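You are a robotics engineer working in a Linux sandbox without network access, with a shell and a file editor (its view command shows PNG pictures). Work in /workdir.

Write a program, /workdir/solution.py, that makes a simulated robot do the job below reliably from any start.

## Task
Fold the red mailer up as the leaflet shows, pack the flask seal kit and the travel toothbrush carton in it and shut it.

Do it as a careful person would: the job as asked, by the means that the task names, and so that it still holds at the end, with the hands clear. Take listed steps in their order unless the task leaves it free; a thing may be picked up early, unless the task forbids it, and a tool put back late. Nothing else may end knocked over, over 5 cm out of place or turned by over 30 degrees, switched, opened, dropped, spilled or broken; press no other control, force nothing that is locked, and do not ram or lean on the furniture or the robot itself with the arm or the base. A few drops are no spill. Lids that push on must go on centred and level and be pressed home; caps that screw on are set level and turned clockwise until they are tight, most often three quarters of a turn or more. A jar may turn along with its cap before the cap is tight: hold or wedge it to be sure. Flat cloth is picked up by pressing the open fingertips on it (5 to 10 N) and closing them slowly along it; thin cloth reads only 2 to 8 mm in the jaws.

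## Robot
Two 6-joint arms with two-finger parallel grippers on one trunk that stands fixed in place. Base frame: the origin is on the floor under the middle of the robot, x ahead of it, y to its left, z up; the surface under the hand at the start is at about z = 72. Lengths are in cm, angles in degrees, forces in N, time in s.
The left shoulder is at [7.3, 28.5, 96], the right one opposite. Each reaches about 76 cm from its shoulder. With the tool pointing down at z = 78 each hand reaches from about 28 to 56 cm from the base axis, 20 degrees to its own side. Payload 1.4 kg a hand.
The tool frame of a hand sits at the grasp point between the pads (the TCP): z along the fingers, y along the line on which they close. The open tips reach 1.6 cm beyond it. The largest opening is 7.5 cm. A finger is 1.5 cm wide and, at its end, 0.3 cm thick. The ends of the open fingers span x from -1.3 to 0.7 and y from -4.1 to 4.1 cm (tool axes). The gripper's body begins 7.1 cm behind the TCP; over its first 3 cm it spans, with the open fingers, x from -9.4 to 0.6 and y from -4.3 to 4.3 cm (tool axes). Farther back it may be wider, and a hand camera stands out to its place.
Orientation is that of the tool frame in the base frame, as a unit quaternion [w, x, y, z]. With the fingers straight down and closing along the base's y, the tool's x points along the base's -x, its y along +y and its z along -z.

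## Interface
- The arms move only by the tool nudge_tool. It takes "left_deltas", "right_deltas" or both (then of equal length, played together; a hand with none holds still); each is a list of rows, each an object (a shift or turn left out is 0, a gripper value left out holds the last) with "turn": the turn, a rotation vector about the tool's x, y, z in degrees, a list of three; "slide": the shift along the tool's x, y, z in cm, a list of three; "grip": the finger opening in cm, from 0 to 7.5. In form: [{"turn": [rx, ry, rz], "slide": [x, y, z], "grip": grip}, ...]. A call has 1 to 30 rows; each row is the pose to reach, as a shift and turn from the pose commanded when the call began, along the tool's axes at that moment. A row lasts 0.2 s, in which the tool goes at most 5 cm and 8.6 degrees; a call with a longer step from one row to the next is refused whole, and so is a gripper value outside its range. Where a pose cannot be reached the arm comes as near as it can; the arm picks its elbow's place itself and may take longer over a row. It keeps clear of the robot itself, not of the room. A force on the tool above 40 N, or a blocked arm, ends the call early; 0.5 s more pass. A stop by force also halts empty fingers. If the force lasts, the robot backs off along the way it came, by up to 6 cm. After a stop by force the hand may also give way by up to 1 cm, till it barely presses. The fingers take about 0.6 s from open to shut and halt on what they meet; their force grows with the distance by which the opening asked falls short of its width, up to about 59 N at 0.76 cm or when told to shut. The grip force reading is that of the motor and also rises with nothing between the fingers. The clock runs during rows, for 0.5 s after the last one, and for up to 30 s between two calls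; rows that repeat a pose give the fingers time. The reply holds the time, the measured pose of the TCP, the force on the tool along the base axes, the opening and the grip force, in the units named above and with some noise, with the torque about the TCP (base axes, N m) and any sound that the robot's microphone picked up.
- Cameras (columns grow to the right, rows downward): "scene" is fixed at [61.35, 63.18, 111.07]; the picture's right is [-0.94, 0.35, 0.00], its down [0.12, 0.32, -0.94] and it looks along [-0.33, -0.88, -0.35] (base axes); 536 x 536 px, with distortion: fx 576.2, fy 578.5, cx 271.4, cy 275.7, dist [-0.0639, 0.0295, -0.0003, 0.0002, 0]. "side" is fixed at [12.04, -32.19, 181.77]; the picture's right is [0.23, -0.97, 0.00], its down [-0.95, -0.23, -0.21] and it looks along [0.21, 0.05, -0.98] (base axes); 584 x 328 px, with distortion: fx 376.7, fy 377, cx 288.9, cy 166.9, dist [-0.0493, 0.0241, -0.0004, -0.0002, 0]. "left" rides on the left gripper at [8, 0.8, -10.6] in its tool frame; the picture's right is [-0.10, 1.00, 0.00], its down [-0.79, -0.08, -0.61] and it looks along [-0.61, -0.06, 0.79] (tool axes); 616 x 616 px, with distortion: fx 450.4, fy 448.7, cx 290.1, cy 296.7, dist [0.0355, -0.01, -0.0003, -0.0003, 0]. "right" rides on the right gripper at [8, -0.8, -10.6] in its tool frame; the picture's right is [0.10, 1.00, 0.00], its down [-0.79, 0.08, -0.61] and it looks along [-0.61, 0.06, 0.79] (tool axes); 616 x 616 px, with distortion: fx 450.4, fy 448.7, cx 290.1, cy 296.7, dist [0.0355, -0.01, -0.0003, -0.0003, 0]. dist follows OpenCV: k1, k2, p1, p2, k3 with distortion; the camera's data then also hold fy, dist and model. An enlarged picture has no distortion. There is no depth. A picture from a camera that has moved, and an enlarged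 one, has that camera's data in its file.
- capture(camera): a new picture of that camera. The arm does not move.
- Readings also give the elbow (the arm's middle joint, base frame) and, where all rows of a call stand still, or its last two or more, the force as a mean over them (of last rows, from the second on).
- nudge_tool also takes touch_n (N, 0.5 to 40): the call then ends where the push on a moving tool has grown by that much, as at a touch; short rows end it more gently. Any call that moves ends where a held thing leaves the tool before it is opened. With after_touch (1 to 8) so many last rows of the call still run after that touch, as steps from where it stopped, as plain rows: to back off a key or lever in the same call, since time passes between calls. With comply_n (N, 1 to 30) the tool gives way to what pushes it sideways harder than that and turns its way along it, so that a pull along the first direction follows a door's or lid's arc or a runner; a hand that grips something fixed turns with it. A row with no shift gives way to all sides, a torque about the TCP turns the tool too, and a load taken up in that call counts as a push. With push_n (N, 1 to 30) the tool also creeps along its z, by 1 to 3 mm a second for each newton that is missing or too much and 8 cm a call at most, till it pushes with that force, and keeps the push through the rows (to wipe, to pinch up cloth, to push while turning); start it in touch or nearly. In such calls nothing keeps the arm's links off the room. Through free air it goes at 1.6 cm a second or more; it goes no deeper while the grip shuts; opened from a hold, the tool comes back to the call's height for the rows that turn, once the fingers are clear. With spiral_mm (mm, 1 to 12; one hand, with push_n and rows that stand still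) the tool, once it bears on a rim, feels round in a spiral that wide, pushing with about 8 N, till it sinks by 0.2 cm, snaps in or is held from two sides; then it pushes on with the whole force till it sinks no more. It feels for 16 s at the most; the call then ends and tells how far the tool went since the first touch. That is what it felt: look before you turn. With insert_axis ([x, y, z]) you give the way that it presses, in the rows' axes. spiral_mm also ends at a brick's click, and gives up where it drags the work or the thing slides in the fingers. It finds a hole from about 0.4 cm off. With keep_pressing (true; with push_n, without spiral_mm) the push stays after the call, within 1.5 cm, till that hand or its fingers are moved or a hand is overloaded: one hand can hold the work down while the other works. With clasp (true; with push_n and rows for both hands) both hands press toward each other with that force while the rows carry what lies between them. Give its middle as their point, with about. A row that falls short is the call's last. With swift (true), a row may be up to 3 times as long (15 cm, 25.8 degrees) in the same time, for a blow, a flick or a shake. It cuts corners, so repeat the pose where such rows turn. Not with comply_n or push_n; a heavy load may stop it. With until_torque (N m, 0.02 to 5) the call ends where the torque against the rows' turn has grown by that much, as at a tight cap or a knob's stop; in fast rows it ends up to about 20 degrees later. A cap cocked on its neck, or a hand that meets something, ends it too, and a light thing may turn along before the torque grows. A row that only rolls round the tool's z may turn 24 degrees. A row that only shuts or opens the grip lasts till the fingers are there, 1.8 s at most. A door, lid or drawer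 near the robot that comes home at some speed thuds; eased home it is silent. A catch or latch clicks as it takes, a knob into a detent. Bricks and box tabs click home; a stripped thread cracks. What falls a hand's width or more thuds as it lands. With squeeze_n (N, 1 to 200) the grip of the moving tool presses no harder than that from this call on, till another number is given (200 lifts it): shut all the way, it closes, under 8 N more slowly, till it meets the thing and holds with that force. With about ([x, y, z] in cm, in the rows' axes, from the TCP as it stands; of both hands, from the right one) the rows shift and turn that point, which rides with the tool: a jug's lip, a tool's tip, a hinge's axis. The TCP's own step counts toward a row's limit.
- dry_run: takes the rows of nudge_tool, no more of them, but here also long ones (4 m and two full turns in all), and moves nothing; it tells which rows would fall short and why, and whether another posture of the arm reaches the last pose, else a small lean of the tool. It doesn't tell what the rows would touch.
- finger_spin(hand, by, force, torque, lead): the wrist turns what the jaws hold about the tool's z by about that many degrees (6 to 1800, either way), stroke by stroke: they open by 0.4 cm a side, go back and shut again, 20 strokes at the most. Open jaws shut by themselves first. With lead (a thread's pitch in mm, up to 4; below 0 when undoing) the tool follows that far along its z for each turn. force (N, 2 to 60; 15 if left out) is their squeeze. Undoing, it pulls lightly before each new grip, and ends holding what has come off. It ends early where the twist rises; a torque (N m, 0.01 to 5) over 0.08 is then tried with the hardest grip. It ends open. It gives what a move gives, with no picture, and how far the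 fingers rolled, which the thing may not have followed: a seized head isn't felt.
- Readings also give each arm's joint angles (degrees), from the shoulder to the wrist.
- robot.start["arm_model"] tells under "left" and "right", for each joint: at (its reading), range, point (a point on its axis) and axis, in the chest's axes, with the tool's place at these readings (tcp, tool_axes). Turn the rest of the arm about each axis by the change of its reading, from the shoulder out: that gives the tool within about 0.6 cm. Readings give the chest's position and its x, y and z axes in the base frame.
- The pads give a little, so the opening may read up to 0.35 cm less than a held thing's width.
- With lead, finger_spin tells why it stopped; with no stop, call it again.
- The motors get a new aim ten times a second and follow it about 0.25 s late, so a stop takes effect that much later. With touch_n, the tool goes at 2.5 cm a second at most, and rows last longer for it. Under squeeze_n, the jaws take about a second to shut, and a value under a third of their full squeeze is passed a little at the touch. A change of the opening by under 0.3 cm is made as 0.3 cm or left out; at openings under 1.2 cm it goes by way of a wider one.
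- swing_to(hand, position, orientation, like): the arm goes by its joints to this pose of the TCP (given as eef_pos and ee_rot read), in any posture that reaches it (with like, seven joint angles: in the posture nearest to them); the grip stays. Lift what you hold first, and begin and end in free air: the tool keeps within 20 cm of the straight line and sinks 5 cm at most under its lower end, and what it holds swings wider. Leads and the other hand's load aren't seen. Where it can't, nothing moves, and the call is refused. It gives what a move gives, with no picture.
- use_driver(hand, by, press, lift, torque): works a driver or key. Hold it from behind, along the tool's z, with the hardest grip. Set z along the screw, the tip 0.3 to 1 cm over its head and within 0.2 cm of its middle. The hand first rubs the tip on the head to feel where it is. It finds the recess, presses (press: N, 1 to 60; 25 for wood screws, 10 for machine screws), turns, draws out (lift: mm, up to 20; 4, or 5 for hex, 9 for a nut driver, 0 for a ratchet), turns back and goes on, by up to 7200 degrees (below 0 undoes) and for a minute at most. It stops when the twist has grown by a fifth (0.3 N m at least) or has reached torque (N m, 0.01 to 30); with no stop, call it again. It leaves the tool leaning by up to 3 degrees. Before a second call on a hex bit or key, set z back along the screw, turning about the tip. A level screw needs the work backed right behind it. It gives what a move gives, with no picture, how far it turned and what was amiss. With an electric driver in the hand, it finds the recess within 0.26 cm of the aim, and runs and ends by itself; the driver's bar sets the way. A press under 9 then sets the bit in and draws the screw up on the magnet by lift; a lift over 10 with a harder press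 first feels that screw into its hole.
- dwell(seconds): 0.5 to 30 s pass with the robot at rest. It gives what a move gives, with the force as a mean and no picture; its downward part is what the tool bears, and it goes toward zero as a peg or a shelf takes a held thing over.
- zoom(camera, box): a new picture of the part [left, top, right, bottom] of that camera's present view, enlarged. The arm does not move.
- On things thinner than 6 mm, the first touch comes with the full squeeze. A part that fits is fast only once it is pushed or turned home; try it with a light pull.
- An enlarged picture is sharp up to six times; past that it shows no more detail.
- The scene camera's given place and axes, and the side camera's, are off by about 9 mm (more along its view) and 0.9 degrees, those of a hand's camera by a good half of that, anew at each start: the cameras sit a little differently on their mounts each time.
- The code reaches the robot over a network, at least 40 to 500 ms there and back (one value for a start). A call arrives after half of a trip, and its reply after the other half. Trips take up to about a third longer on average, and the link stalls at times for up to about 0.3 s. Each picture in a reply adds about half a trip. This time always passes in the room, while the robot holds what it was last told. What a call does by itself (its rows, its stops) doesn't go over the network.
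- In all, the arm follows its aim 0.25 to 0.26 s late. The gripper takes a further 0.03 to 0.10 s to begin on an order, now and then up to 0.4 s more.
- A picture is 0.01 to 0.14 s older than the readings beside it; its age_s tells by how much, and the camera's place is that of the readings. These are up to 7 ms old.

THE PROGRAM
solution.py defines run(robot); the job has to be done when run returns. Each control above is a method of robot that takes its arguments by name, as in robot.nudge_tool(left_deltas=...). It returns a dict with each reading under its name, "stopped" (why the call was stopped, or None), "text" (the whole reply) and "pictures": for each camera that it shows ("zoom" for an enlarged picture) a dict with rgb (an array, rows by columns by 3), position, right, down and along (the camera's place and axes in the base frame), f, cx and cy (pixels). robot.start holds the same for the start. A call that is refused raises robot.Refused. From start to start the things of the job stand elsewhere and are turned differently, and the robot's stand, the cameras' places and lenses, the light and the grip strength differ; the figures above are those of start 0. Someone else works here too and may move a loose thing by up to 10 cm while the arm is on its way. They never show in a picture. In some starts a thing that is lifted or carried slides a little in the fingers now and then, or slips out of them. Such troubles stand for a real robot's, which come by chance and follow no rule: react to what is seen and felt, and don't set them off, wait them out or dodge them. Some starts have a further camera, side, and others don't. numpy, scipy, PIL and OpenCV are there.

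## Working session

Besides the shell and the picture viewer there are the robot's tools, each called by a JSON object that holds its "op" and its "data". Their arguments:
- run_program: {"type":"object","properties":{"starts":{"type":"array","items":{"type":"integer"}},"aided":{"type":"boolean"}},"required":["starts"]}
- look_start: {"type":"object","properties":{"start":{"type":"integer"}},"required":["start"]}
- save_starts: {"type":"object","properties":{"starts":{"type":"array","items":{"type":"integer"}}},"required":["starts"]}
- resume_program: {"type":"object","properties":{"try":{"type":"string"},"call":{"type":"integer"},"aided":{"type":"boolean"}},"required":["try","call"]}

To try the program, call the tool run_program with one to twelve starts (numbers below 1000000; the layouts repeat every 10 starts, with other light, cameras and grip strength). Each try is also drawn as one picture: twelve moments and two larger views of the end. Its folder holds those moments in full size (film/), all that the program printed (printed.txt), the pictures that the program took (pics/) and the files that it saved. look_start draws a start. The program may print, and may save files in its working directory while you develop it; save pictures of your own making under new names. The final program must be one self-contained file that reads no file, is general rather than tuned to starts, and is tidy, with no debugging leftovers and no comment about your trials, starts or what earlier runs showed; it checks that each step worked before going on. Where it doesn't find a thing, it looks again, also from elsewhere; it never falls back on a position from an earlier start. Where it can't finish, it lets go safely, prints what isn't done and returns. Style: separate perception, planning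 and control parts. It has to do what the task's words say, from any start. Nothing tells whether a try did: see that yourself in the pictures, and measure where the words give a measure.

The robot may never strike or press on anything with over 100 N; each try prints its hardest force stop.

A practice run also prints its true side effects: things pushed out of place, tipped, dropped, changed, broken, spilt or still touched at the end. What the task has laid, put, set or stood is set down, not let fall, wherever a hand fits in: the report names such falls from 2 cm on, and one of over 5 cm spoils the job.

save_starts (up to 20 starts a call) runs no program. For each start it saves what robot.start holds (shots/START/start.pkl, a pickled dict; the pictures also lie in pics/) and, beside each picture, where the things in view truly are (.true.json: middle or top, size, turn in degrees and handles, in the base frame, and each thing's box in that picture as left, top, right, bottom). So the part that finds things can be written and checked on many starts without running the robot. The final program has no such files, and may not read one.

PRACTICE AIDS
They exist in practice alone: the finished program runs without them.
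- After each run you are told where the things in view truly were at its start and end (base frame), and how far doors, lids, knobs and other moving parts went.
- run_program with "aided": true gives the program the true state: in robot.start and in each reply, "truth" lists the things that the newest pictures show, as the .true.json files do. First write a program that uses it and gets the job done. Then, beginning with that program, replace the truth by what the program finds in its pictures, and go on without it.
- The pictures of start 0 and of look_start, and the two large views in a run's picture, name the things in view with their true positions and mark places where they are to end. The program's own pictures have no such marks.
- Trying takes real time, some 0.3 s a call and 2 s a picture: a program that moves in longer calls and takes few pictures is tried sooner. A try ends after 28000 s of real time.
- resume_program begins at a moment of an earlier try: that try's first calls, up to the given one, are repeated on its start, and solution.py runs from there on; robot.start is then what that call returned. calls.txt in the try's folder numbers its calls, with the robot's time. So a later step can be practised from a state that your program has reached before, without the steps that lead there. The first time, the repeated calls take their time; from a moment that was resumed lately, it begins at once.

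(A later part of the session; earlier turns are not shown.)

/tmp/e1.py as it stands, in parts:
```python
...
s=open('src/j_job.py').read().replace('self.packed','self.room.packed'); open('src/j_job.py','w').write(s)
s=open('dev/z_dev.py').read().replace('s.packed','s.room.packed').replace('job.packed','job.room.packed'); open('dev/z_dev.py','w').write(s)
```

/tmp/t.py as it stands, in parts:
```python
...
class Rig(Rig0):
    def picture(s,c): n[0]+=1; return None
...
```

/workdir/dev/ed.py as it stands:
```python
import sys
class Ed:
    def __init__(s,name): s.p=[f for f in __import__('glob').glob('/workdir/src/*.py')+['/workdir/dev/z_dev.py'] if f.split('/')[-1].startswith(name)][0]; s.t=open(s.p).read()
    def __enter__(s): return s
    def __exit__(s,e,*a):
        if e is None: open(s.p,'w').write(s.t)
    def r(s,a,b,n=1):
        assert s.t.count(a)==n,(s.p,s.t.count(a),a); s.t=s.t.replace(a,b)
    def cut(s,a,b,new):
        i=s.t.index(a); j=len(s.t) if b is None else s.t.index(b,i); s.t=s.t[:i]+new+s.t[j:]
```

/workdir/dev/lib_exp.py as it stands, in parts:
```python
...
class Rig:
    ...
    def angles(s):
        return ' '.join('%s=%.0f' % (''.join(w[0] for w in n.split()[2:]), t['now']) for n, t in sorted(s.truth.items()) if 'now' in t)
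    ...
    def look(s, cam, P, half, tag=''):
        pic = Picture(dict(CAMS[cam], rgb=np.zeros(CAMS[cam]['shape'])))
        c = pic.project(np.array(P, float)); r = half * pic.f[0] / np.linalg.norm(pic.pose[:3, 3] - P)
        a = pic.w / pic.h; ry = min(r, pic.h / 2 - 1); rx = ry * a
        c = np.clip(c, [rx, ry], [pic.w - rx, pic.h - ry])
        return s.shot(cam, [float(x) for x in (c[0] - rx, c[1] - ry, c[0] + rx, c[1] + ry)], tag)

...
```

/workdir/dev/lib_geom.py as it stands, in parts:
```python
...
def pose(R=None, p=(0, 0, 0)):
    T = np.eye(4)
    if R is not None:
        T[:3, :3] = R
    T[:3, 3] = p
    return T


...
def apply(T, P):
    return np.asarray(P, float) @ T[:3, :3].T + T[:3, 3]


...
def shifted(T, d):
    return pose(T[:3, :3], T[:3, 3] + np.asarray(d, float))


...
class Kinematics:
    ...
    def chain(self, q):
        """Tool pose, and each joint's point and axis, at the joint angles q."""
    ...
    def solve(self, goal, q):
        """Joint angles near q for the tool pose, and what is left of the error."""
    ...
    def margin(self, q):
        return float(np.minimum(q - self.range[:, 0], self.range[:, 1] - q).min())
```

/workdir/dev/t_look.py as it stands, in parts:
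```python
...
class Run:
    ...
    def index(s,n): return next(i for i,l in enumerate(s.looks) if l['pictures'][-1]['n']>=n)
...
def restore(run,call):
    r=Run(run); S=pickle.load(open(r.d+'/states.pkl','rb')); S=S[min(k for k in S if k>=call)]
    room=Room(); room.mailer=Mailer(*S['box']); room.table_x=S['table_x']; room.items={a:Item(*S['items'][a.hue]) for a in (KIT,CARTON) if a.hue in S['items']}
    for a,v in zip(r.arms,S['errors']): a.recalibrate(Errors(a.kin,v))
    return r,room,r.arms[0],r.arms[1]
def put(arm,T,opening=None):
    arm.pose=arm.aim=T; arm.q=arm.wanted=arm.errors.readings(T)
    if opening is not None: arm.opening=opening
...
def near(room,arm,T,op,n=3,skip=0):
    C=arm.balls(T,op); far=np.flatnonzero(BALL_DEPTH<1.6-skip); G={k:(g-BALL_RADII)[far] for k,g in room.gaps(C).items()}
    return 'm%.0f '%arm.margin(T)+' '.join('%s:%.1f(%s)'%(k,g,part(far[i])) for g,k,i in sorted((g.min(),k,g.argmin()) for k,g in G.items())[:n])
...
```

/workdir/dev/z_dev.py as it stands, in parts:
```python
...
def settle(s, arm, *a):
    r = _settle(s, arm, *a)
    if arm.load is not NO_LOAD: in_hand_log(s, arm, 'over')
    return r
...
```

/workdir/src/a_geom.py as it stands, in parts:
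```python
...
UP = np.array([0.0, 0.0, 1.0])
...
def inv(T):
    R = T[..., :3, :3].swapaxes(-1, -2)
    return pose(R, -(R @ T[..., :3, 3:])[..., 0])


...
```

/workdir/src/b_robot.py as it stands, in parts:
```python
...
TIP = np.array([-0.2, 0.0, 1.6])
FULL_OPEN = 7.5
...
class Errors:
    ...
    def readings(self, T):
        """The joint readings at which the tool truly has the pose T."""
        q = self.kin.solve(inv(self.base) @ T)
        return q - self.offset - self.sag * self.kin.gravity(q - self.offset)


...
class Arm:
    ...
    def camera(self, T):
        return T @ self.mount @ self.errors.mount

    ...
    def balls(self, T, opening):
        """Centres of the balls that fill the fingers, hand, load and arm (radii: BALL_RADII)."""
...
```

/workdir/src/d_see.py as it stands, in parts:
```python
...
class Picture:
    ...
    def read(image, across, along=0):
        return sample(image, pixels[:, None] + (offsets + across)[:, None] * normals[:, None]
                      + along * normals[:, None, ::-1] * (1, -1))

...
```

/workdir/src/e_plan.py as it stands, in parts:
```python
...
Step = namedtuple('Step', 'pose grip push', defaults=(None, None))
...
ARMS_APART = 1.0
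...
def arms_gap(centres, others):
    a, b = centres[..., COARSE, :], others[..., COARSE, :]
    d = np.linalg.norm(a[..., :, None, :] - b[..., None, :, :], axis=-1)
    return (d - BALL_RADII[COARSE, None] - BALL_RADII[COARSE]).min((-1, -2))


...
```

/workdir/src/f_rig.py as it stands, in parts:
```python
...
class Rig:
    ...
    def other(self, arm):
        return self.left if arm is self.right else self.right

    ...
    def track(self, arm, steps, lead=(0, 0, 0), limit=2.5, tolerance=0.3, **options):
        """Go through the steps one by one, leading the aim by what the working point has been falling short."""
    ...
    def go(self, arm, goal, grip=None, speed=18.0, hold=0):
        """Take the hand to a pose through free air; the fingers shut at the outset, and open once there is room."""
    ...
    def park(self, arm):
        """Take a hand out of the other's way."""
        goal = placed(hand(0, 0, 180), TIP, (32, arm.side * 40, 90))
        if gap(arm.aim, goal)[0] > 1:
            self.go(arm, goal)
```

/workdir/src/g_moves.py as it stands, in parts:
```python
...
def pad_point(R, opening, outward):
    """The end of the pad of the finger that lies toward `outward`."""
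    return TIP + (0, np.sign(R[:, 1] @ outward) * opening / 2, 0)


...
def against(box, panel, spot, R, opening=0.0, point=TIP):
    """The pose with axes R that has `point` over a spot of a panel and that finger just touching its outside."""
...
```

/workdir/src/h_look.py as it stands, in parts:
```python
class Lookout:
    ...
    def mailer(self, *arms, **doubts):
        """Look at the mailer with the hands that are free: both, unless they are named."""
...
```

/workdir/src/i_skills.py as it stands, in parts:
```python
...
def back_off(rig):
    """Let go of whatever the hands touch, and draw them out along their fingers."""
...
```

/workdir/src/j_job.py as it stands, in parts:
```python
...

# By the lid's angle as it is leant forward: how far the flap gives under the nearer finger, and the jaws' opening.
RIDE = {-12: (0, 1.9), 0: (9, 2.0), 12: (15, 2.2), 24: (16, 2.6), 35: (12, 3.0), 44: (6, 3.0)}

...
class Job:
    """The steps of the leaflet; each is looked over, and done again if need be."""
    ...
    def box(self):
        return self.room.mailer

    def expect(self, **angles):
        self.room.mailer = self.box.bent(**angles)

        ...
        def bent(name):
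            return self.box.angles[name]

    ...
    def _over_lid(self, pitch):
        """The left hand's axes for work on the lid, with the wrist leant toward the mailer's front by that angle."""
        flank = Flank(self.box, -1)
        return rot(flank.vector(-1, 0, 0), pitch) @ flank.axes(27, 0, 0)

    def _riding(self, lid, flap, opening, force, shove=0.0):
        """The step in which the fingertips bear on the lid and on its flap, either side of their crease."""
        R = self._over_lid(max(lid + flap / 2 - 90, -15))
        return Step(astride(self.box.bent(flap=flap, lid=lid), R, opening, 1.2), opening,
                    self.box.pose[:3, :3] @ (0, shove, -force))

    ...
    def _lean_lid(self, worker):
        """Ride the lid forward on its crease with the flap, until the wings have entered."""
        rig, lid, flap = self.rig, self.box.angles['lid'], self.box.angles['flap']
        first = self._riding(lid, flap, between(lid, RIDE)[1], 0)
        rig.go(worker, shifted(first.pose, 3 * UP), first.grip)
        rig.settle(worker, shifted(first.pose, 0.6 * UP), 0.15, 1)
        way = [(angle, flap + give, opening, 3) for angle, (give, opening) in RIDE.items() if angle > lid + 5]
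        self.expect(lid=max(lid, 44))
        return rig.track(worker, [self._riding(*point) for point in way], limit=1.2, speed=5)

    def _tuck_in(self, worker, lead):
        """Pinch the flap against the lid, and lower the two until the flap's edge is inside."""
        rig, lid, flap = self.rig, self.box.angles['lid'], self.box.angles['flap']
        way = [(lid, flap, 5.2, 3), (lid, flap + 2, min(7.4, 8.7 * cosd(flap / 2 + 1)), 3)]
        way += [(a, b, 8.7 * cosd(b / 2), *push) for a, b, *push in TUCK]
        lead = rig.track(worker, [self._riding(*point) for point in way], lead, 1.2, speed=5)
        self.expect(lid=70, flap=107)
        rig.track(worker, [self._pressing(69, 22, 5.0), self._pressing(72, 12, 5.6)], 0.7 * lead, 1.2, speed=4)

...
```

```bash
cd /workdir && grep -n -A14 "_put_in \['purple'\] 0" runs/094_start31/log.txt | cut -c1-190; echo; awk '/_close \[\] 0/{p=1} /_close \[\] 1/{p=0} p' runs/094_start32/verbose.txt | cut -c1-150; echo;  awk '/_close \[\] 0/{p=1} p' runs/094_start35/verbose.txt | cut -c1-150
```

```text
== _close [] 0 call 596 t 1607.9
      600 l at [1.1, 6.2, 18.2] aim [1.2, 6.3, 18.2] F [-1, -1, 0] o 1.94
      601 l at [1.2, 6.4, 18.0] aim [1.3, 6.4, 18.1] F [-2, -2, 1] o 1.94
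      602 l at [1.2, 4.9, 17.2] aim [1.2, 4.6, 17.0] F [2, 2, 5] o 1.94
      603 l at [1.2, 2.8, 17.1] aim [1.2, 2.4, 16.1] F [0, 2, 5] o 2.22
      604 l at [1.3, 2.6, 16.9] aim [1.2, 2.1, 15.5] F [-1, 2, 8] o 2.2
      605 l at [1.3, 2.5, 16.9] aim [1.1, 2.1, 15.1] F [-1, 1, 10] o 2.2
      606 l at [1.3, 0.1, 16.3] aim [1.1, 0.5, 13.9] F [-2, -1, 11] o 2.56
      607 l at [1.3, -0.1, 14.7] aim [1.1, 0.8, 13.9] F [0, 0, 5] o 2.62
      608 l at [1.3, 0.2, 14.7] aim [1.1, 1.4, 14.1] F [-3, -3, 5] o 2.62
      609 l at [1.3, -0.1, 14.0] aim [1.0, 0.3, 13.2] F [-2, -1, 5] o 3.06
      610 l at [1.3, -0.4, 13.9] aim [0.9, -0.0, 13.1] F [8, 3, 5] o 3.1
      611 l at [1.3, -1.2, 13.3] aim [0.8, -1.2, 12.2] F [0, 1, 6] o 2.89
      612 l at [1.3, -1.5, 13.1] aim [0.8, -1.5, 11.9] F [1, 1, 7] o 2.89
      614 r at [9.5, 1.2, 7.1] aim [9.5, 1.2, 7.2] F [2, 4, 1] o 0.0
      615 r at [9.6, 1.0, 6.4] aim [9.5, 1.2, 6.6] F [0, -1, 22] o 0.0
      616 l at [1.2, -1.7, 11.9] aim [0.7, -1.8, 11.4] F [-2, -2, 4] o 5.21
      617 l at [1.2, -1.9, 12.0] aim [0.7, -1.9, 11.7] F [0, 0, 3] o 5.21
      618 l at [1.2, -1.8, 12.1] aim [0.7, -1.9, 12.1] F [1, -1, 1] o 5.21
      619 l at [1.0, -2.0, 11.6] aim [0.8, -2.1, 11.6] F [3, 2, 3] o 7.41
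      620 l at [0.9, -1.7, 10.8] aim [0.9, -1.7, 10.9] F [2, 0, 2] o 6.37
      621 l at [0.9, -1.7, 10.6] aim [1.1, -1.6, 11.0] F [-1, -1, 3] o 6.37
      622 l at [0.9, -1.7, 10.7] aim [1.3, -1.6, 11.2] F [-3, -1, 2] o 6.37
      623 l at [1.0, -1.3, 10.6] aim [1.5, -1.0, 11.0] F [2, -2, 2] o 5.28
      624 l at [1.1, -0.4, 10.5] aim [1.7, -0.5, 10.8] F [-2, -1, 2] o 4.16
      625 l at [1.1, -0.3, 10.5] aim [1.7, -0.7, 10.6] F [-1, -2, 4] o 4.2
      626 l at [1.2, -0.4, 10.4] aim [1.8, -0.9, 10.6] F [-1, 0, 4] o 4.2
      627 l at [1.2, -1.1, 9.1] aim [1.8, -1.9, 9.2] F [0, 0, 5] o 4.46
      628 l at [1.2, -1.2, 9.0] aim [1.8, -2.2, 9.2] F [-2, 0, 6] o 4.48
      629 l at [1.3, -1.5, 8.3] aim [1.8, -2.8, 8.0] F [1, 1, 5] o 4.6
      630 l at [1.3, -1.6, 8.2] aim [1.7, -3.0, 7.7] F [0, 1, 5] o 4.62
      631 l at [1.3, -1.6, 8.1] aim [1.6, -3.0, 7.5] F [0, 1, 6] o 4.62
      632 l at [1.4, -1.4, 8.7] aim [1.4, -2.8, 7.5] F [-2, 0, 6] o 5.02
      633 l at [1.3, -1.6, 8.5] aim [1.3, -3.0, 7.1] F [-2, 1, 8] o 5.04
      634 l at [1.3, -1.5, 8.5] aim [1.2, -3.0, 7.0] F [0, 0, 9] o 5.04
      635 l at [1.5, -1.5, 8.6] aim [1.1, -3.5, 7.1] F [-2, 0, 6] o 5.47
      636 l at [1.5, -1.5, 8.6] aim [1.0, -3.5, 7.2] F [3, 2, 6] o 5.49
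      637 l at [1.5, -1.5, 8.6] aim [1.0, -3.6, 7.3] F [2, 3, 6] o 5.49
      638 r at [11.8, 0.6, 14.2] aim [12.1, 0.6, 14.0] F [1, 2, -2] o 0.0
      639 l at [1.5, -2.1, 7.2] aim [1.2, -3.6, 6.8] F [1, 0, 12] o 6.86
      641 l at [1.2, -3.2, 17.6] aim [1.2, -3.6, 17.8] F [-2, -1, -3] o 6.78
#647  box 39.0 0.0 -59 err(0.0 -0.1 1)  lid=41/42 flap=79/80  g(-0.3 0.3 1.2 -89) p(1.6 -0.5 3.0 -3)

== _close [] 0 call 568 t 1679.0
      572 l at [1.1, 6.6, 17.9] aim [1.2, 6.7, 18.0] F [0, 1, 0] o 1.86
      573 l at [1.2, 6.8, 18.1] aim [1.3, 6.8, 18.1] F [-3, -2, 1] o 1.86
      574 l at [1.2, 4.7, 17.2] aim [1.2, 4.3, 16.9] F [3, 3, 4] o 1.86
      575 l at [1.2, 4.5, 17.2] aim [1.2, 4.0, 16.6] F [1, 3, 5] o 1.86
      576 l at [1.2, 4.4, 17.1] aim [1.1, 3.8, 16.4] F [-1, 2, 5] o 1.86
      577 l at [1.2, 1.9, 16.8] aim [1.1, 1.7, 15.3] F [-1, 1, 8] o 2.14
      578 l at [1.2, 1.7, 16.7] aim [1.1, 1.9, 14.8] F [-2, -1, 10] o 2.14
      579 l at [1.1, 1.8, 16.7] aim [1.1, 2.3, 14.8] F [-4, -1, 9] o 2.14
      580 l at [1.2, -0.4, 16.1] aim [1.2, 0.7, 13.6] F [3, 1, 12] o 2.58
      581 l at [1.1, -0.0, 14.9] aim [1.2, 0.9, 13.7] F [0, -1, 6] o 2.65
      582 l at [1.1, 0.2, 14.6] aim [1.3, 1.1, 13.8] F [-2, -3, 5] o 2.59
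      583 l at [1.2, -0.4, 13.8] aim [1.3, 0.0, 12.8] F [-2, -2, 7] o 3.04
      584 l at [1.3, -0.6, 13.7] aim [1.3, -0.2, 12.7] F [0, 1, 6] o 3.05
stopped stopped in row 3 (left hand): the held thing left the tool; the commanded pose is now the measured one
      586 r at [30.4, -27.5, 18.0] aim [30.7, -27.5, 18.0] F [1, 0, 0] o 7.5
      587 l at [1.4, -1.8, 11.9] aim [1.2, -1.4, 11.7] F [1, -1, 5] o 3.0
      587 l at [1.4, -1.8, 11.9] aim [1.2, -1.4, 11.7] F [1, -1, 5] o 3.0
      588 l at [1.2, -1.7, 12.0] aim [1.1, -1.4, 12.3] F [0, -1, 1] o 3.0
      589 l at [1.1, -1.7, 12.2] aim [1.1, -1.5, 12.8] F [1, 0, 1] o 3.0
      592 r at [9.4, 1.1, 7.1] aim [9.6, 1.2, 7.2] F [1, 0, 0] o 0.0
      593 r at [9.6, 1.3, 7.3] aim [9.7, 1.3, 7.2] F [-1, -1, 0] o 0.0
      594 r at [9.5, 1.2, 7.2] aim [9.6, 1.2, 7.2] F [2, 2, 0] o 0.0
      595 r at [9.6, 0.9, 6.1] aim [9.6, 1.2, 6.6] F [2, 3, 22] o 0.0
      596 l at [0.9, -1.6, 12.1] aim [1.1, -1.8, 12.6] F [-2, -1, 3] o 5.2
      597 l at [1.0, -1.8, 12.0] aim [1.3, -2.1, 12.7] F [0, 0, 4] o 5.2
      598 l at [1.0, -1.8, 12.0] aim [1.5, -2.3, 12.7] F [-7, -3, 2] o 5.2
      599 l at [1.1, -2.0, 11.3] aim [1.6, -2.6, 12.1] F [1, 1, 4] o 7.2
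      600 l at [0.9, -1.7, 10.6] aim [1.7, -2.3, 11.6] F [0, 0, 1] o 6.31
      601 l at [1.0, -1.8, 10.6] aim [1.8, -2.3, 11.7] F [-1, 0, 0] o 6.31
      602 l at [1.0, -1.6, 10.7] aim [1.9, -2.2, 11.7] F [1, 0, 2] o 6.23
      603 l at [1.0, -1.4, 10.3] aim [1.9, -1.9, 11.3] F [2, -1, 2] o 5.34
      604 l at [1.0, -1.4, 10.0] aim [1.9, -1.3, 11.1] F [2, -3, 3] o 4.36
      605 l at [1.0, -1.3, 10.0] aim [2.0, -0.9, 11.1] F [-3, -4, 2] o 4.36
      606 l at [1.0, -1.2, 9.9] aim [2.0, -0.7, 11.1] F [-3, -4, 2] o 4.36
      607 l at [1.0, -1.9, 8.3] aim [2.0, -1.3, 9.8] F [0, -1, 4] o 4.37
      608 l at [1.0, -1.8, 8.3] aim [1.8, -1.3, 9.8] F [1, -2, 2] o 4.37
      609 l at [1.0, -1.8, 8.3] aim [1.8, -1.2, 9.9] F [3, -2, 1] o 4.38
      610 l at [1.0, -2.2, 7.8] aim [1.7, -1.6, 8.7] F [-1, -2, 7] o 4.67
      611 l at [1.1, -2.0, 7.7] aim [1.6, -1.9, 8.4] F [0, -2, 3] o 4.98
      612 l at [1.0, -2.2, 7.8] aim [1.7, -2.6, 8.6] F [0, 0, 3] o 5.58
      613 l at [1.0, -2.4, 7.8] aim [1.9, -3.0, 8.6] F [-2, 0, 1] o 5.59
      614 l at [1.1, -2.5, 7.8] aim [2.0, -3.2, 8.7] F [-1, 2, 2] o 5.59
      615 r at [12.2, 0.8, 14.3] aim [12.2, 0.6, 14.0] F [2, 7, 1] o 0.0
      616 l at [0.7, -3.1, 6.1] aim [1.2, -3.8, 6.6] F [-2, -1, 14] o 6.79
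      618 l at [0.9, -3.3, 17.1] aim [1.2, -3.8, 17.6] F [-4, -2, -3] o 6.79
#625  box 40.2 0.9 -59 err(0.0 0.1 -1)  lid=90/92 flap=88/88  g(-0.1 0.3 1.2 -90) p(-0.4 -0.5 3.0 0)
DONE call 627 t 1807.2
```

```bash
cd /workdir; awk '/_put_in/{p=1} /_fold_wing/{p=0} p' runs/094_start31/log.txt | cut -c1-190; echo;  awk '/_close \[\] 1/{p=1} p' runs/094_start32/verbose.txt | cut -c1-120; grep "box" runs/094_start32/log.txt | tail -4; grep -i "fall\|fell\|drop" runs/094_start31/printed.txt | head
```

```text
== _put_in ['green', (90, -90)] 0 call 399 t 1165.5
#401 green [42.16, 42.11] err [0.23, 0.15] -1 [7.5, 5.2, 1.8]
   in hand lifted 411 [-0.2, -0.1, -0.0] tilt 0 o 5.08
   in hand over 416 [0.0, -0.2, -0.1] tilt 1 o 5.08
#424  box 41.5 -0.3 -93 err(-0.2 0.1 -0)    g(0.1 0.3 1.2 -90)
   inside green True 426  g(0.1 0.3 1.2 -90)
== _put_in ['purple', (0, 180)] 0 call 426 t 1228.2
#428 purple [41.32, -53.19] err [-0.4, -0.35] -2 [12.5, 3.2, 1.8]
   in hand lifted 438 [0.3, 0.2, 0.1] tilt 4 o 3.17
stopped stopped in row 9 (right hand): the held thing left the tool; the commanded pose is now the measured one
   in hand over 447 [-52.0, -8.9, -7.7] tilt 0 o 0.0
TROUBLE the travel toothbrush carton has slipped out of the fingers logged:2340 _put_in:2097 _carry:1815
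#457  box 41.5 -0.5 -93 err(0.0 0.2 -1)    g(0.1 0.3 1.2 -90)
   inside purple False 459  g(0.1 0.3 1.2 -90)
== _put_in ['purple', (0, 180)] 1 call 459 t 1295.9
#477 purple [47.42, -52.87] err [-0.2, -0.19] 1 [12.5, 3.2, 1.8]
   in hand lifted 487 [0.1, 0.3, 0.1] tilt 8 o 3.11
   in hand over 492 [-0.2, 0.2, 0.2] tilt 8 o 3.11
#500  box 41.5 -0.5 -93 err(0.1 0.2 -1)    g(0.2 0.3 1.2 -90) p(0.3 -0.4 3.0 -2)
   inside purple True 502  g(0.2 0.3 1.2 -90) p(0.3 -0.4 3.0 -2)

== _close [] 1 call 647 t 1705.8
      650 l at [1.0, -1.9, 13.0] aim [1.2, -1.8, 13.3] F [-5, -1, 0] o 3.02
      651 l at [1.2, -1.8, 13.3] aim [1.3, -1.8, 13.5] F [-2, -1, 0] o 3.02
      653 r at [9.4, 0.8, 7.1] aim [9.6, 1.2, 7.2] F [-1, -2, 1] o 0.0
      654 r at [9.6, 1.5, 7.4] aim [9.7, 1.5, 7.2] F [2, 7, 0] o 0.0
      655 r at [9.5, 1.1, 7.1] aim [9.6, 1.3, 7.1] F [0, 2, -1] o 0.0
      656 r at [9.5, 0.9, 6.4] aim [9.6, 1.3, 6.5] F [1, 0, 23] o 0.0
      657 l at [0.8, -2.3, 11.0] aim [1.2, -2.1, 11.4] F [1, 0, 2] o 5.22
      658 l at [0.8, -2.3, 11.0] aim [1.5, -2.1, 11.8] F [-3, 0, 1] o 5.22
      659 l at [0.9, -2.2, 11.0] aim [1.7, -2.0, 12.1] F [-2, -1, 0] o 5.22
      660 l at [1.0, -2.2, 10.8] aim [2.0, -1.9, 11.7] F [0, 0, 2] o 6.63
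      661 l at [1.0, -1.6, 10.4] aim [2.0, -1.8, 11.4] F [4, 1, 1] o 6.23
      662 l at [1.1, -1.8, 10.5] aim [2.0, -2.0, 11.5] F [6, 2, -2] o 6.23
      663 l at [1.0, -1.5, 10.4] aim [2.0, -1.8, 11.1] F [1, 0, 0] o 5.15
      664 l at [1.1, -1.6, 10.0] aim [2.1, -1.4, 10.8] F [2, -2, 1] o 4.37
      665 l at [1.1, -1.3, 10.0] aim [2.1, -1.1, 10.8] F [-3, -4, 0] o 4.37
      666 l at [1.1, -1.9, 8.3] aim [2.1, -1.6, 9.5] F [1, -2, 1] o 4.39
      667 l at [1.1, -1.9, 8.3] aim [2.0, -1.6, 9.6] F [2, -1, 1] o 4.39
      668 l at [1.1, -1.9, 8.4] aim [1.9, -1.6, 9.6] F [3, -1, 1] o 4.35
      669 l at [1.1, -2.2, 7.4] aim [1.9, -2.0, 8.5] F [-1, -1, 3] o 4.69
      670 l at [1.1, -2.4, 7.8] aim [1.7, -2.3, 8.3] F [6, -1, 1] o 5.02
      671 l at [1.2, -2.5, 7.8] aim [1.7, -2.9, 8.3] F [-3, 0, 2] o 5.62
      672 l at [1.2, -2.7, 7.8] aim [1.8, -3.3, 8.2] F [2, 2, 3] o 5.64
      673 l at [1.2, -2.7, 7.7] aim [1.8, -3.5, 8.1] F [1, 2, 3] o 5.64
      674 r at [12.0, 0.6, 14.0] aim [12.2, 0.7, 13.9] F [-4, -10, -2] o 0.0
      675 l at [0.9, -3.2, 6.2] aim [1.2, -4.0, 6.5] F [-1, -1, 18] o 6.84
      677 l at [1.0, -3.8, 17.6] aim [1.2, -4.0, 17.5] F [-1, 0, -3] o 6.84
#683  box 39.0 0.0 -59 err(-0.0 -0.1 1)  lid=90/92 flap=87/88  g(-0.3 0.3 1.2 -89) p(1.6 -0.4 3.0 -3)
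DONE call 685 t 1798.7
#579  box 41.3 -0.5 -91 err(0.0 -0.1 0)  lid=-9/-9 flap=62/63  g(-0.0 0.1 1.2 -90) p(-0.2 -0.7 3.0 0)
#596  box 40.2 0.7 -59 err(-0.0 0.0 1)    g(-0.1 0.1 1.2 -89) p(-0.1 -0.6 3.0 1)
#647  box 39.0 0.0 -59 err(0.0 -0.1 1)  lid=41/42 flap=79/80  g(-0.3 0.3 1.2 -89) p(1.6 -0.5 3.0 -3)
#683  box 39.0 0.0 -59 err(-0.0 -0.1 1)  lid=90/92 flap=87/88  g(-0.3 0.3 1.2 -89) p(1.6 -0.4 3.0 -3)
```

```bash
cd /workdir && cat > dev/ride.py <<'E'
import sys,re,glob
for d in sorted(glob.glob('/workdir/runs/%03d_start*'%int(sys.argv[1]))):
    t=open(d+'/verbose.txt').read()
    if '== _close' not in t: continue
    t=t[t.index('== _close'):]; out=[]
    for l in t.split('\n'):
        m=re.match(r'\s+\d+ (.) at \[(.*?)\] aim \[(.*?)\] F \[(.*?)\] o (.*)',l)
        if m:
            if m[1]=='r' and float(m[5])<1: break
            if m[1]=='l':
                a=eval(m[2]); f=eval(m[4]); out.append('%.1f,%.1f/%d'%(a[1],a[2],f[2]))
    print(d[-2:],' '.join(out))
E
python3 dev/ride.py 94; for n in 30 31 32 34 35 36 37 38 39; do grep -h -o " w[LR]=[0-9/]*" runs/094_start$n/log.txt | tr -d '\n'; echo; done
```

```text
30 6.1,17.9/2 6.2,18.2/0 4.3,17.1/3 2.4,16.9/7 1.8,16.8/8 1.7,16.7/10 0.1,14.7/7 0.3,14.7/4 -0.9,13.7/6 -2.1,12.5/5
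31 6.3,17.9/2 6.3,18.1/0 4.7,17.0/4 2.6,16.4/4 0.8,15.3/6 -0.7,14.0/4 -2.0,12.8/4 -1.8,12.9/2
32 6.2,18.2/0 6.4,18.0/1 4.9,17.2/5 2.8,17.1/5 2.6,16.9/8 2.5,16.9/10 0.1,16.3/11 -0.1,14.7/5 0.2,14.7/5 -0.1,14.0/5 -0.4,13.9/5 -1.2,13.3/6 -1.5,13.1/7
34 6.7,18.2/2 6.9,18.0/0 4.8,17.2/3 4.7,17.1/4 4.4,17.0/5 2.0,16.0/4 2.2,16.0/4 0.9,15.2/4 0.7,15.1/6 -0.8,13.7/3 -2.0,12.5/4 -1.9,12.5/2 -1.8,12.7/1
35 6.6,17.9/0 6.8,18.1/1 4.7,17.2/4 4.5,17.2/5 4.4,17.1/5 1.9,16.8/8 1.7,16.7/10 1.8,16.7/9 -0.4,16.1/12 -0.0,14.9/6 0.2,14.6/5 -0.4,13.8/7 -0.6,13.7/6 -1.8,11.9/5 -1.8,11.9/5 -1.7,12.0/1 -1.7,12.2/1
36 6.3,18.0/0 6.2,18.4/-1 4.6,17.2/2 3.0,17.1/6 2.3,17.0/9 1.9,16.8/12 0.1,16.3/11 0.0,16.2/10 0.1,16.3/8 -0.7,14.5/5 -0.8,14.5/6 -0.8,14.4/6 -2.3,12.7/6 -2.0,12.7/3 -1.7,12.8/2
37 6.8,17.7/0 7.0,18.2/-1 4.8,17.1/4 4.6,17.0/4 2.4,16.9/8 1.6,16.7/9 2.0,16.6/8 0.2,15.2/8 0.4,15.0/5 -0.6,13.6/5 -0.6,13.5/5 -0.7,13.6/4 -1.6,12.9/4 -1.7,12.9/4 -1.7,12.8/4
38 6.1,18.0/2 6.1,18.3/0 4.6,17.1/4 2.7,16.9/4 2.4,16.8/6 2.0,16.7/7 -0.1,16.1/10 -0.0,14.6/4 0.2,14.6/5 -0.4,13.9/4 -0.6,13.8/6 -1.6,13.1/6
39 6.5,18.1/1 4.9,17.1/5 4.7,17.1/3 2.4,16.3/2 0.8,15.3/5 -0.9,13.9/1 -0.7,13.9/4 -1.8,12.9/3
 wR=86/87 wL=87/86
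 wR=84/85 wL=89/89
 wR=83/84 wL=89/89
 wR=87/87 wL=92/92
 wR=86/87 wL=88/88
 wR=83/84 wL=88/88
 wR=85/86 wL=87/87
 wR=85/86 wL=89/88
 wR=85/85 wL=87/87
```

```bash
cd /workdir && python3 - <<'E'
exec(open('dev/ed.py').read())
with Ed('b_') as e:
    e.r('''    def margin(self, T):
        return self.kin.margin(self.errors.readings(T))
''','''    def margin(self, T):
        return self.kin.margin(self.errors.readings(T))

    def own_gap(self, T):
        """The gap between the hand's camera and the upper arm."""
        _, points, _ = self.kin.chain(self.kin.solve(T))
        upper = np.linspace(points[..., 1, :], points[..., 2, :], 6)
        return np.linalg.norm(upper - self.camera(T)[..., :3, 3], axis=-1).min(0) - 9.0
''')
with Ed('e_') as e:
    e.r('''        if other is not None:
            least = np.minimum(least, arms_gap(centres, other.balls(other.pose, other.opening)) - ARMS_APART)
        return least''','''        if other is not None:
            least = np.minimum(least, arms_gap(centres, other.balls(other.pose, other.opening)) - ARMS_APART)
        return np.minimum(least, arm.own_gap(T))''')
with Ed('h_') as e:
    e.r('''                    rig.go(arm, T, FULL_OPEN, hold=2)
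                    pictures.append(rig.picture(arm.name))''','''                    with suppress(Trouble):
                        rig.go(arm, T, FULL_OPEN, hold=2)
                        pictures.append(rig.picture(arm.name))''')
with Ed('j_') as e:
    e.r('''                back_off(self.rig)
            self.eyes.mailer(**doubts)
        if not done():''','''                back_off(self.rig)
            self.look(**doubts)
        if not done():''')
    e.r('''    def until(self, done, action''','''    def look(self, **doubts):
        """Look the mailer over; if that fails, once more, with the hands setting out from their parking places."""
        try:
            self.eyes.mailer(**doubts)
        except Trouble:
            back_off(self.rig)
            for arm in self.rig.arms:
                self.rig.park(arm)
            self.eyes.mailer(**doubts)

    def until(self, done, action''')
E
grep -n "_close \[\] 0" runs/094_start3[26]/log.txt; dev/mk "RESUME=[('094_start32',596,7),('094_start36',537,7)]; LAST=9; VERBOSE=('_close',); SPY='scene'; ACTIONS=1"
```

```text
runs/094_start32/log.txt:76:== _close [] 0 call 596 t 1607.9
runs/094_start36/log.txt:70:== _close [] 0 call 537 t 1453.6
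```

{"op": "resume_program", "data": {"try": "094_start32", "call": 596, "aided": true}}

```text
start 32: the program ran to its end; ended at 1717 s after 87 calls; force stops 0; side effects: none; picture: runs/095_start32/film.png
truly, at the start (base frame, cm): red mailer middle [45.7, -7.1, 72.1], turned -82.0 degrees; flask seal kit middle [49.7, 29.4, 72.9], turned -55.0 degrees; red mailer inside top [46.1, -7.1, 72.3], turned -82.0 degrees; travel toothbrush carton middle [35.4, -37.1, 72.9], turned -119.0 degrees; red mailer right front ear middle [39.2, -19.8, 72.1], turned to -0.0 degrees (shut 90.0, open 0.0); red mailer right outer wall middle [47.4, -20.0, 72.1], turned to -0.0 degrees (shut 90.0, open 0.0); red mailer front wall middle [37.5, -8.2, 72.1], turned to 0.0 degrees (shut 90.0, open 0.0); red mailer right wall top middle [47.9, -23.5, 72.1], turned to -0.0 degrees (shut 90.0, open 0.0); red mailer right inner wall middle [48.3, -26.8, 72.1], turned to -0.0 degrees (shut 90.0, open 0.0); red mailer left front ear middle [36.1, 3.5, 72.1], turned to -0.0 degrees (shut 90.0, open 0.0); red mailer left inner wall middle [43.1, 12.6, 72.1], turned to -0.0 degrees (shut 90.0, open 0.0); red mailer left wall top middle [43.6, 9.2, 72.1], turned to -0.0 degrees (shut 90.0, open 0.0); red mailer right back ear middle [55.3, -17.7, 72.1], turned to 0.0 degrees (shut 90.0, open 0.0); red mailer left outer wall middle [44.0, 5.8, 72.1], turned to -0.0 degrees (shut 90.0, open 0.0); red mailer back wall middle [54.0, -6.0, 72.1], turned to -0.0 degrees (shut 90.0, open 0.0); red mailer left back ear middle [52.3, 5.6, 72.1], turned to 0.0 degrees (shut 90.0, open 0.0)
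truly, at the end (base frame, cm): red mailer middle [39.0, 0.8, 72.1], turned -59.0 degrees; red mailer inside top [39.3, 1.1, 72.3], turned -59.0 degrees; travel toothbrush carton middle [38.1, 0.6, 75.0], turned -59.0 degrees; red mailer left wall top middle [34.1, 9.0, 78.5], turned to 85.1 degrees (shut 90.0, open 0.0); red mailer left back ear middle [36.5, 10.5, 75.1], turned to 89.5 degrees (shut 90.0, open 0.0); red mailer left outer wall middle [33.9, 9.3, 75.3], turned to 89.6 degrees (shut 90.0, open 0.0); red mailer left inner wall middle [34.3, 8.7, 75.4], turned to 94.2 degrees (shut 90.0, open 0.0); red mailer left lid wing middle [34.6, 8.4, 75.9], turned to 89.1 degrees (shut 90.0, open 0.0); red mailer left front ear middle [31.6, 7.5, 75.2], turned to 89.4 degrees (shut 90.0, open 0.0); red mailer right front ear middle [41.3, -8.8, 75.2], turned to 89.4 degrees (shut 90.0, open 0.0); red mailer right wall top middle [43.8, -7.3, 78.5], turned to 85.2 degrees (shut 90.0, open 0.0); red mailer right outer wall middle [44.0, -7.6, 75.3], turned to 89.6 degrees (shut 90.0, open 0.0); red mailer right inner wall middle [43.6, -7.0, 75.4], turned to 94.2 degrees (shut 90.0, open 0.0); red mailer right lid wing middle [43.5, -6.6, 75.9], turned to 89.1 degrees (shut 90.0, open 0.0); red mailer right back ear middle [46.2, -5.9, 75.1], turned to 89.5 degrees (shut 90.0, open 0.0); red mailer front wall middle [34.5, -1.8, 75.3], turned to 89.2 degrees (shut 90.0, open 0.0)
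truly, parts that move: red mailer right front ear turns from 90 (shut) to 0 (open) degrees: -0 at the start, -21.2 to 139.7 on the way, 89.4 at the end; red mailer right outer wall turns from 90 (shut) to 0 (open) degrees: -0 at the start, -0 to 90.4 on the way, 89.6 at the end; red mailer front wall turns from 90 (shut) to 0 (open) degrees: 0 at the start, 0 to 145.7 on the way, 89.2 at the end; red mailer right wall top turns from 90 (shut) to 0 (open) degrees: -0 at the start, -0 to 97.4 on the way, 85.2 at the end; red mailer right inner wall turns from 90 (shut) to 0 (open) degrees: -0 at the start, -0 to 111 on the way, 94.2 at the end; red mailer left front ear turns from 90 (shut) to 0 (open) degrees: -0 at the start, -21.2 to 156.1 on the way, 89.4 at the end; red mailer left inner wall turns from 90 (shut) to 0 (open) degrees: -0 at the start, -0 to 111.4 on the way, 94.2 at the end; red mailer left wall top turns from 90 (shut) to 0 (open) degrees: -0 at the start, -0 to 92 on the way, 85.1 at the end
```

```bash
cd /workdir; dev/sp 95 80 | cut -c1-190
```

```text
cat: '/workdir/runs/95_start*/verbose.txt': No such file or directory
```

```bash
cd /workdir && dev/sp 095 80 | cut -c1-190
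```

```text
resumed 094_start32 596 1608.0
== _close  0 call 596 t 0
602 l at 1.1 6.3 18.1 aim 1.2 6.3 18.2 F -2 -2 0 o 1.94
603 l at 1.1 4.8 17.1 aim 1.2 4.6 17.0 F -1 -1 4 o 1.94 | (0.0 -0.0 -1)  back=90 beL=89 beR=90 flap=81 front=90 iL=94 iR=94 lid=-6 tL=85 tR=85 wL=89 wR=84
605 l at 1.2 3.0 17.1 aim 1.3 2.4 16.1 F -1 2 7 o 2.22 | (0.0 -0.0 -1)  flap=74 lid=2
607 l at 1.1 2.4 17.0 aim 1.3 2.0 15.5 F -1 1 9 o 2.2 | (0.0 -0.0 -1)  flap=72 lid=5 oR=90
609 l at 1.1 2.1 16.9 aim 1.3 2.2 15.1 F -3 0 11 o 2.19 | (0.0 -0.0 -1)  lid=8
611 l at 1.6 -0.1 16.4 aim 1.3 0.7 13.9 F -6 -3 10 o 2.55 | (0.1 -0.1 -1)  flap=68 feR=89 lid=21
613 l at 1.5 -0.0 16.3 aim 1.1 1.0 13.9 F 0 -1 10 o 2.56 | (0.1 -0.1 -1)  
615 l at 1.5 0.0 16.4 aim 1.0 1.1 14.0 F -2 -3 8 o 2.56 | (0.1 -0.1 -1)  
617 l at 1.4 -0.6 14.6 aim 1.0 -0.2 12.8 F -3 -2 5 o 2.98 | (-0.0 -0.5 -1)  flap=79 lid=27 wR=86
619 l at 1.5 -0.7 14.6 aim 0.9 -0.3 12.8 F -2 -3 6 o 2.98 | (-0.0 -0.5 -1)  
621 l at 1.5 -0.8 14.5 aim 0.9 -0.4 12.7 F -2 0 6 o 2.98 | (-0.0 -0.5 -1)  
623 l at 1.4 -2.1 12.7 aim 0.9 -1.4 11.8 F 2 0 5 o 2.98 | (-0.0 -0.5 -1)  flap=82 lid=44 wR=88
625 l at 1.4 -1.8 12.8 aim 0.7 -1.1 12.0 F 4 0 3 o 2.98 | (-0.2 -0.3 -1)  
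628 r at 9.7 1.1 7.0 aim 9.5 1.2 7.2 F -4 -11 0 o 0.0
629 r at 9.5 1.3 7.2 aim 9.5 1.3 7.4 F 0 -3 0 o 0.0
630 r at 9.5 1.2 7.1 aim 9.5 1.2 7.3 F 1 3 -1 o 0.0
631 r at 9.7 0.8 6.2 aim 9.5 1.2 6.7 F 1 2 21 o 0.0 | (-0.2 -0.2 -1)  
633 l at 1.0 -1.5 12.0 aim 0.6 -1.2 11.6 F 0 -1 2 o 5.19 | (-0.2 -0.2 -1)  lid=42
635 l at 1.0 -1.7 12.1 aim 0.8 -1.4 12.0 F -2 -1 1 o 5.19 | (-0.2 -0.2 -1)  
637 l at 1.0 -1.7 12.1 aim 0.9 -1.5 12.2 F 3 1 0 o 5.19 | (-0.2 -0.2 -1)  
639 l at 0.9 -2.0 11.6 aim 1.1 -1.8 11.7 F 1 0 3 o 7.39 | (-0.2 -0.2 -1)  flap=78 lid=39
641 l at 0.9 -2.0 11.6 aim 1.3 -1.9 11.8 F -2 -1 2 o 7.39 | (-0.2 -0.2 -1)  
643 l at 1.0 -2.0 11.6 aim 1.5 -1.9 12.0 F -2 0 3 o 7.39 | (-0.2 -0.2 -1)  
645 l at 1.0 -1.6 10.8 aim 1.6 -1.6 11.3 F 0 -1 2 o 6.31 | (-0.2 -0.2 -1)  flap=92 lid=47
647 l at 1.0 -1.5 10.7 aim 1.8 -1.1 11.0 F 1 -2 4 o 5.32 | (-0.2 -0.2 -1)  flap=105
649 l at 1.0 -1.3 10.5 aim 1.9 -0.9 10.9 F -2 -2 4 o 5.32 | (-0.2 -0.2 -1)  flap=109
651 l at 1.1 -1.1 10.2 aim 2.1 -0.4 10.8 F 0 -3 2 o 4.33 | (-0.2 -0.2 -1)  flap=122
653 l at 1.2 -0.7 10.3 aim 2.1 -0.1 10.8 F -1 -2 2 o 4.33 | (-0.2 -0.2 -1)  flap=125 lid=44
655 l at 1.3 -1.2 9.0 aim 2.1 -0.8 9.6 F 3 -2 5 o 4.35 | (-0.2 -0.2 -1)  flap=128 lid=54
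657 l at 1.3 -1.6 7.8 aim 2.1 -1.5 8.4 F -1 -1 5 o 4.69 | (-0.2 -0.2 -1)  flap=126 lid=63
659 l at 1.3 -1.7 7.8 aim 2.0 -1.7 8.4 F -3 0 4 o 4.69 | (-0.2 -0.2 -1)  
661 l at 1.3 -1.9 8.2 aim 1.7 -2.0 8.2 F -2 0 3 o 5.05 | (-0.2 -0.2 -1)  flap=118 lid=62
663 l at 1.3 -2.0 8.1 aim 1.6 -2.1 8.0 F 1 0 5 o 5.05 | (-0.2 -0.2 -1)  
665 l at 1.3 -2.1 8.0 aim 1.5 -2.1 7.8 F -2 -1 6 o 5.05 | (-0.2 -0.2 -1)  lid=64
667 l at 1.3 -2.4 7.9 aim 1.4 -2.7 7.8 F -1 1 3 o 5.57 | (-0.2 -0.2 -1)  flap=104 lid=69
669 r at 12.0 0.5 14.1 aim 12.0 0.6 14.1 F -5 -12 -3 o 0.0 | (-0.2 -0.2 -1)  
671 l at 1.1 -3.1 6.3 aim 1.2 -3.6 6.8 F -1 0 12 o 6.76 | (-0.2 -0.2 -1)  flap=88 lid=92
674 l at 1.1 -3.5 17.9 aim 1.2 -3.6 17.8 F 4 1 -3 o 6.76 | (-0.2 -0.2 -1)  
#681  box 39.7 0.8 -59 err(-0.1 -0.1 0)  lid=87/91 flap=86/88
DONE call 683 t 1717.1
```

```bash
cd /workdir && python3 - <<'E'
exec(open('dev/ed.py').read())
with Ed('j_') as e:
    e.r('''# By the lid's angle as it is leant forward: how far the flap gives under the nearer finger, and the jaws' opening.
RIDE = {-12: (0, 1.9), 0: (9, 2.0), 12: (15, 2.2), 24: (16, 2.6), 35: (12, 3.0), 44: (6, 3.0)}''',
'''# By the lid's angle as it is leant forward: how far the flap gives under a fingertip that presses straight down.
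FLAP_GIVE = {0: 15, 12: 19, 24: 18, 35: 15, 44: 11}''')
    e.r('''    def _riding(self, lid, flap, opening, force, shove=0.0):
        """The step in which the fingertips bear on the lid and on its flap, either side of their crease."""
        R = self._over_lid(max(lid + flap / 2 - 90, -15))
''','''    def _leaning(self, lid, flap, force):
        """The step in which the nearer finger bears on the flap, and the farther one stays clear of the lid."""
        R, opening = self._over_lid(-8), 3.8
        T = against(self.box.bent(flap=flap, lid=lid), 'flap', (1.2, 23.4), R, opening,
                    pad_point(R, opening, -self.box.pose[:3, 1]))
        return Step(T, opening, -force * UP)

    def _riding(self, lid, flap, opening, force, shove=0.0):
        """The step in which the fingertips bear on the lid and on its flap, either side of their crease."""
        R = self._over_lid(lid + flap / 2 - 90)
''')
    e.cut('''        """Ride the lid forward on its crease''','''    def _tuck_in''','''        """Lead the lid forward by its flap until the wings have entered; pressed from above, the mailer stays put."""
        rig, lid, flap = self.rig, self.box.angles['lid'], self.box.angles['flap']
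        first = self._leaning(lid, flap, 0)
        rig.go(worker, shifted(first.pose, 3 * UP), first.grip)
        rig.settle(worker, shifted(first.pose, 0.6 * UP), 0.15, 1)
        self.expect(lid=max(lid, 44))
        way = [self._leaning(angle, flap + give, 3) for angle, give in FLAP_GIVE.items() if angle > lid + 5]
        return rig.track(worker, way, limit=1.2, speed=5)

''')
E
sed -n '/leaflet 7/,/def _close/p' src/j_job.py; cat > /tmp/t.py <<'E'
exec(open('/workdir/dev/t_look.py').read())
r,room,L,R=restore('94.32',596)
job=Job.__new__(Job); job.room=room; b=room.mailer; print(b.angles['lid'],b.angles['flap'])
for lid,give in [(b.angles['lid'],0)]+list(FLAP_GIVE.items()):
    room.mailer=b; s=job._leaning(lid,b.angles['flap']+give,3); room.mailer=b.bent(lid=lid,flap=b.angles['flap']+give)
    print(round(lid),np.round(apply(inv(b.pose)@s.pose,TIP),1),near(room,L,s.pose,3.8),L.margin(shifted(s.pose,3*UP)).round())
room.mailer=b
for o in (3,5.2): print(np.round(apply(inv(b.pose)@job._riding(44,63,o,3).pose,TIP),1))
E
python3 /tmp/t.py; dev/mk "RESUME=[('094_start32',596,7),('094_start36',537,7)]; LAST=9; VERBOSE=('_close',); SPY='scene'; ACTIONS=1"
```

```text
    # --- leaflet 7: lid ---

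    def _over_lid(self, pitch):
        """The left hand's axes for work on the lid, with the wrist leant toward the mailer's front by that angle."""
        flank = Flank(self.box, -1)
        return rot(flank.vector(-1, 0, 0), pitch) @ flank.axes(27, 0, 0)

    def _leaning(self, lid, flap, force):
        """The step in which the nearer finger bears on the flap, and the farther one stays clear of the lid."""
        R, opening = self._over_lid(-8), 3.8
        T = against(self.box.bent(flap=flap, lid=lid), 'flap', (1.2, 23.4), R, opening,
                    pad_point(R, opening, -self.box.pose[:3, 1]))
        return Step(T, opening, -force * UP)

    def _riding(self, lid, flap, opening, force, shove=0.0):
        """The step in which the fingertips bear on the lid and on its flap, either side of their crease."""
        R = self._over_lid(lid + flap / 2 - 90)
        return Step(astride(self.box.bent(flap=flap, lid=lid), R, opening, 1.2), opening,
                    self.box.pose[:3, :3] @ (0, shove, -force))

    def _pressing(self, lid, pitch=3, opening=6.8, force=4.0, off=0.0):
        """The step in which the farther finger presses on the lid."""
        R = self._over_lid(pitch)
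        T = against(self.box.bent(lid=lid), 'lid', (1.2, 17), R, opening, pad_point(R, opening, self.box.pose[:3, 1]))
        return Step(shifted(T, off * UP), opening, -force * UP)

    def _lean_lid(self, worker):
        """Lead the lid forward by its flap until the wings have entered; pressed from above, the mailer stays put."""
        rig, lid, flap = self.rig, self.box.angles['lid'], self.box.angles['flap']
        first = self._leaning(lid, flap, 0)
        rig.go(worker, shifted(first.pose, 3 * UP), first.grip)
        rig.settle(worker, shifted(first.pose, 0.6 * UP), 0.15, 1)
        self.expect(lid=max(lid, 44))
        way = [self._leaning(angle, flap + give, 3) for angle, give in FLAP_GIVE.items() if angle > lid + 5]
        return rig.track(worker, way, limit=1.2, speed=5)

    def _tuck_in(self, worker, lead):
        """Pinch the flap against the lid, and lower the two until the flap's edge is inside."""
        rig, lid, flap = self.rig, self.box.angles['lid'], self.box.angles['flap']
        way = [(lid, flap, 5.2, 3), (lid, flap + 2, min(7.4, 8.7 * cosd(flap / 2 + 1)), 3)]
        way += [(a, b, 8.7 * cosd(b / 2), *push) for a, b, *push in TUCK]
        lead = rig.track(worker, [self._riding(*point) for point in way], lead, 1.2, speed=5)
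        self.expect(lid=70, flap=107)
        rig.track(worker, [self._pressing(69, 22, 5.0), self._pressing(72, 12, 5.6)], 0.7 * lead, 1.2, speed=4)

    def _close(self, attempt):
-8.810085128465081 62.01572747176981
-9 [ 1.2  7.4 17.5] m34 flap:0.0(f0) lid:1.9(f0) wingR:6.8(f2) 27.0
0 [ 1.2  5.3 16.9] m38 flap:0.0(f0) lid:1.6(f0) wingL:6.0(cam) 32.0
12 [ 1.2  3.1 16.1] m42 flap:-0.0(f0) lid:1.4(f0) wingL:4.7(cam) 36.0
24 [ 1.2  1.2 15.1] m46 flap:-0.0(f0) lid:1.0(f0) wingL:3.9(cam) 40.0
35 [ 1.2 -0.4 13.9] m50 flap:0.0(f0) lid:0.6(f0) wingL:4.6(cam) 44.0
44 [ 1.2 -1.6 12.7] m54 flap:-0.0(f0) lid:0.2(f0) wingL:5.0(cam) 48.0
[ 1.2 -1.6 13.1]
[ 1.2 -1.9 12.4]
```

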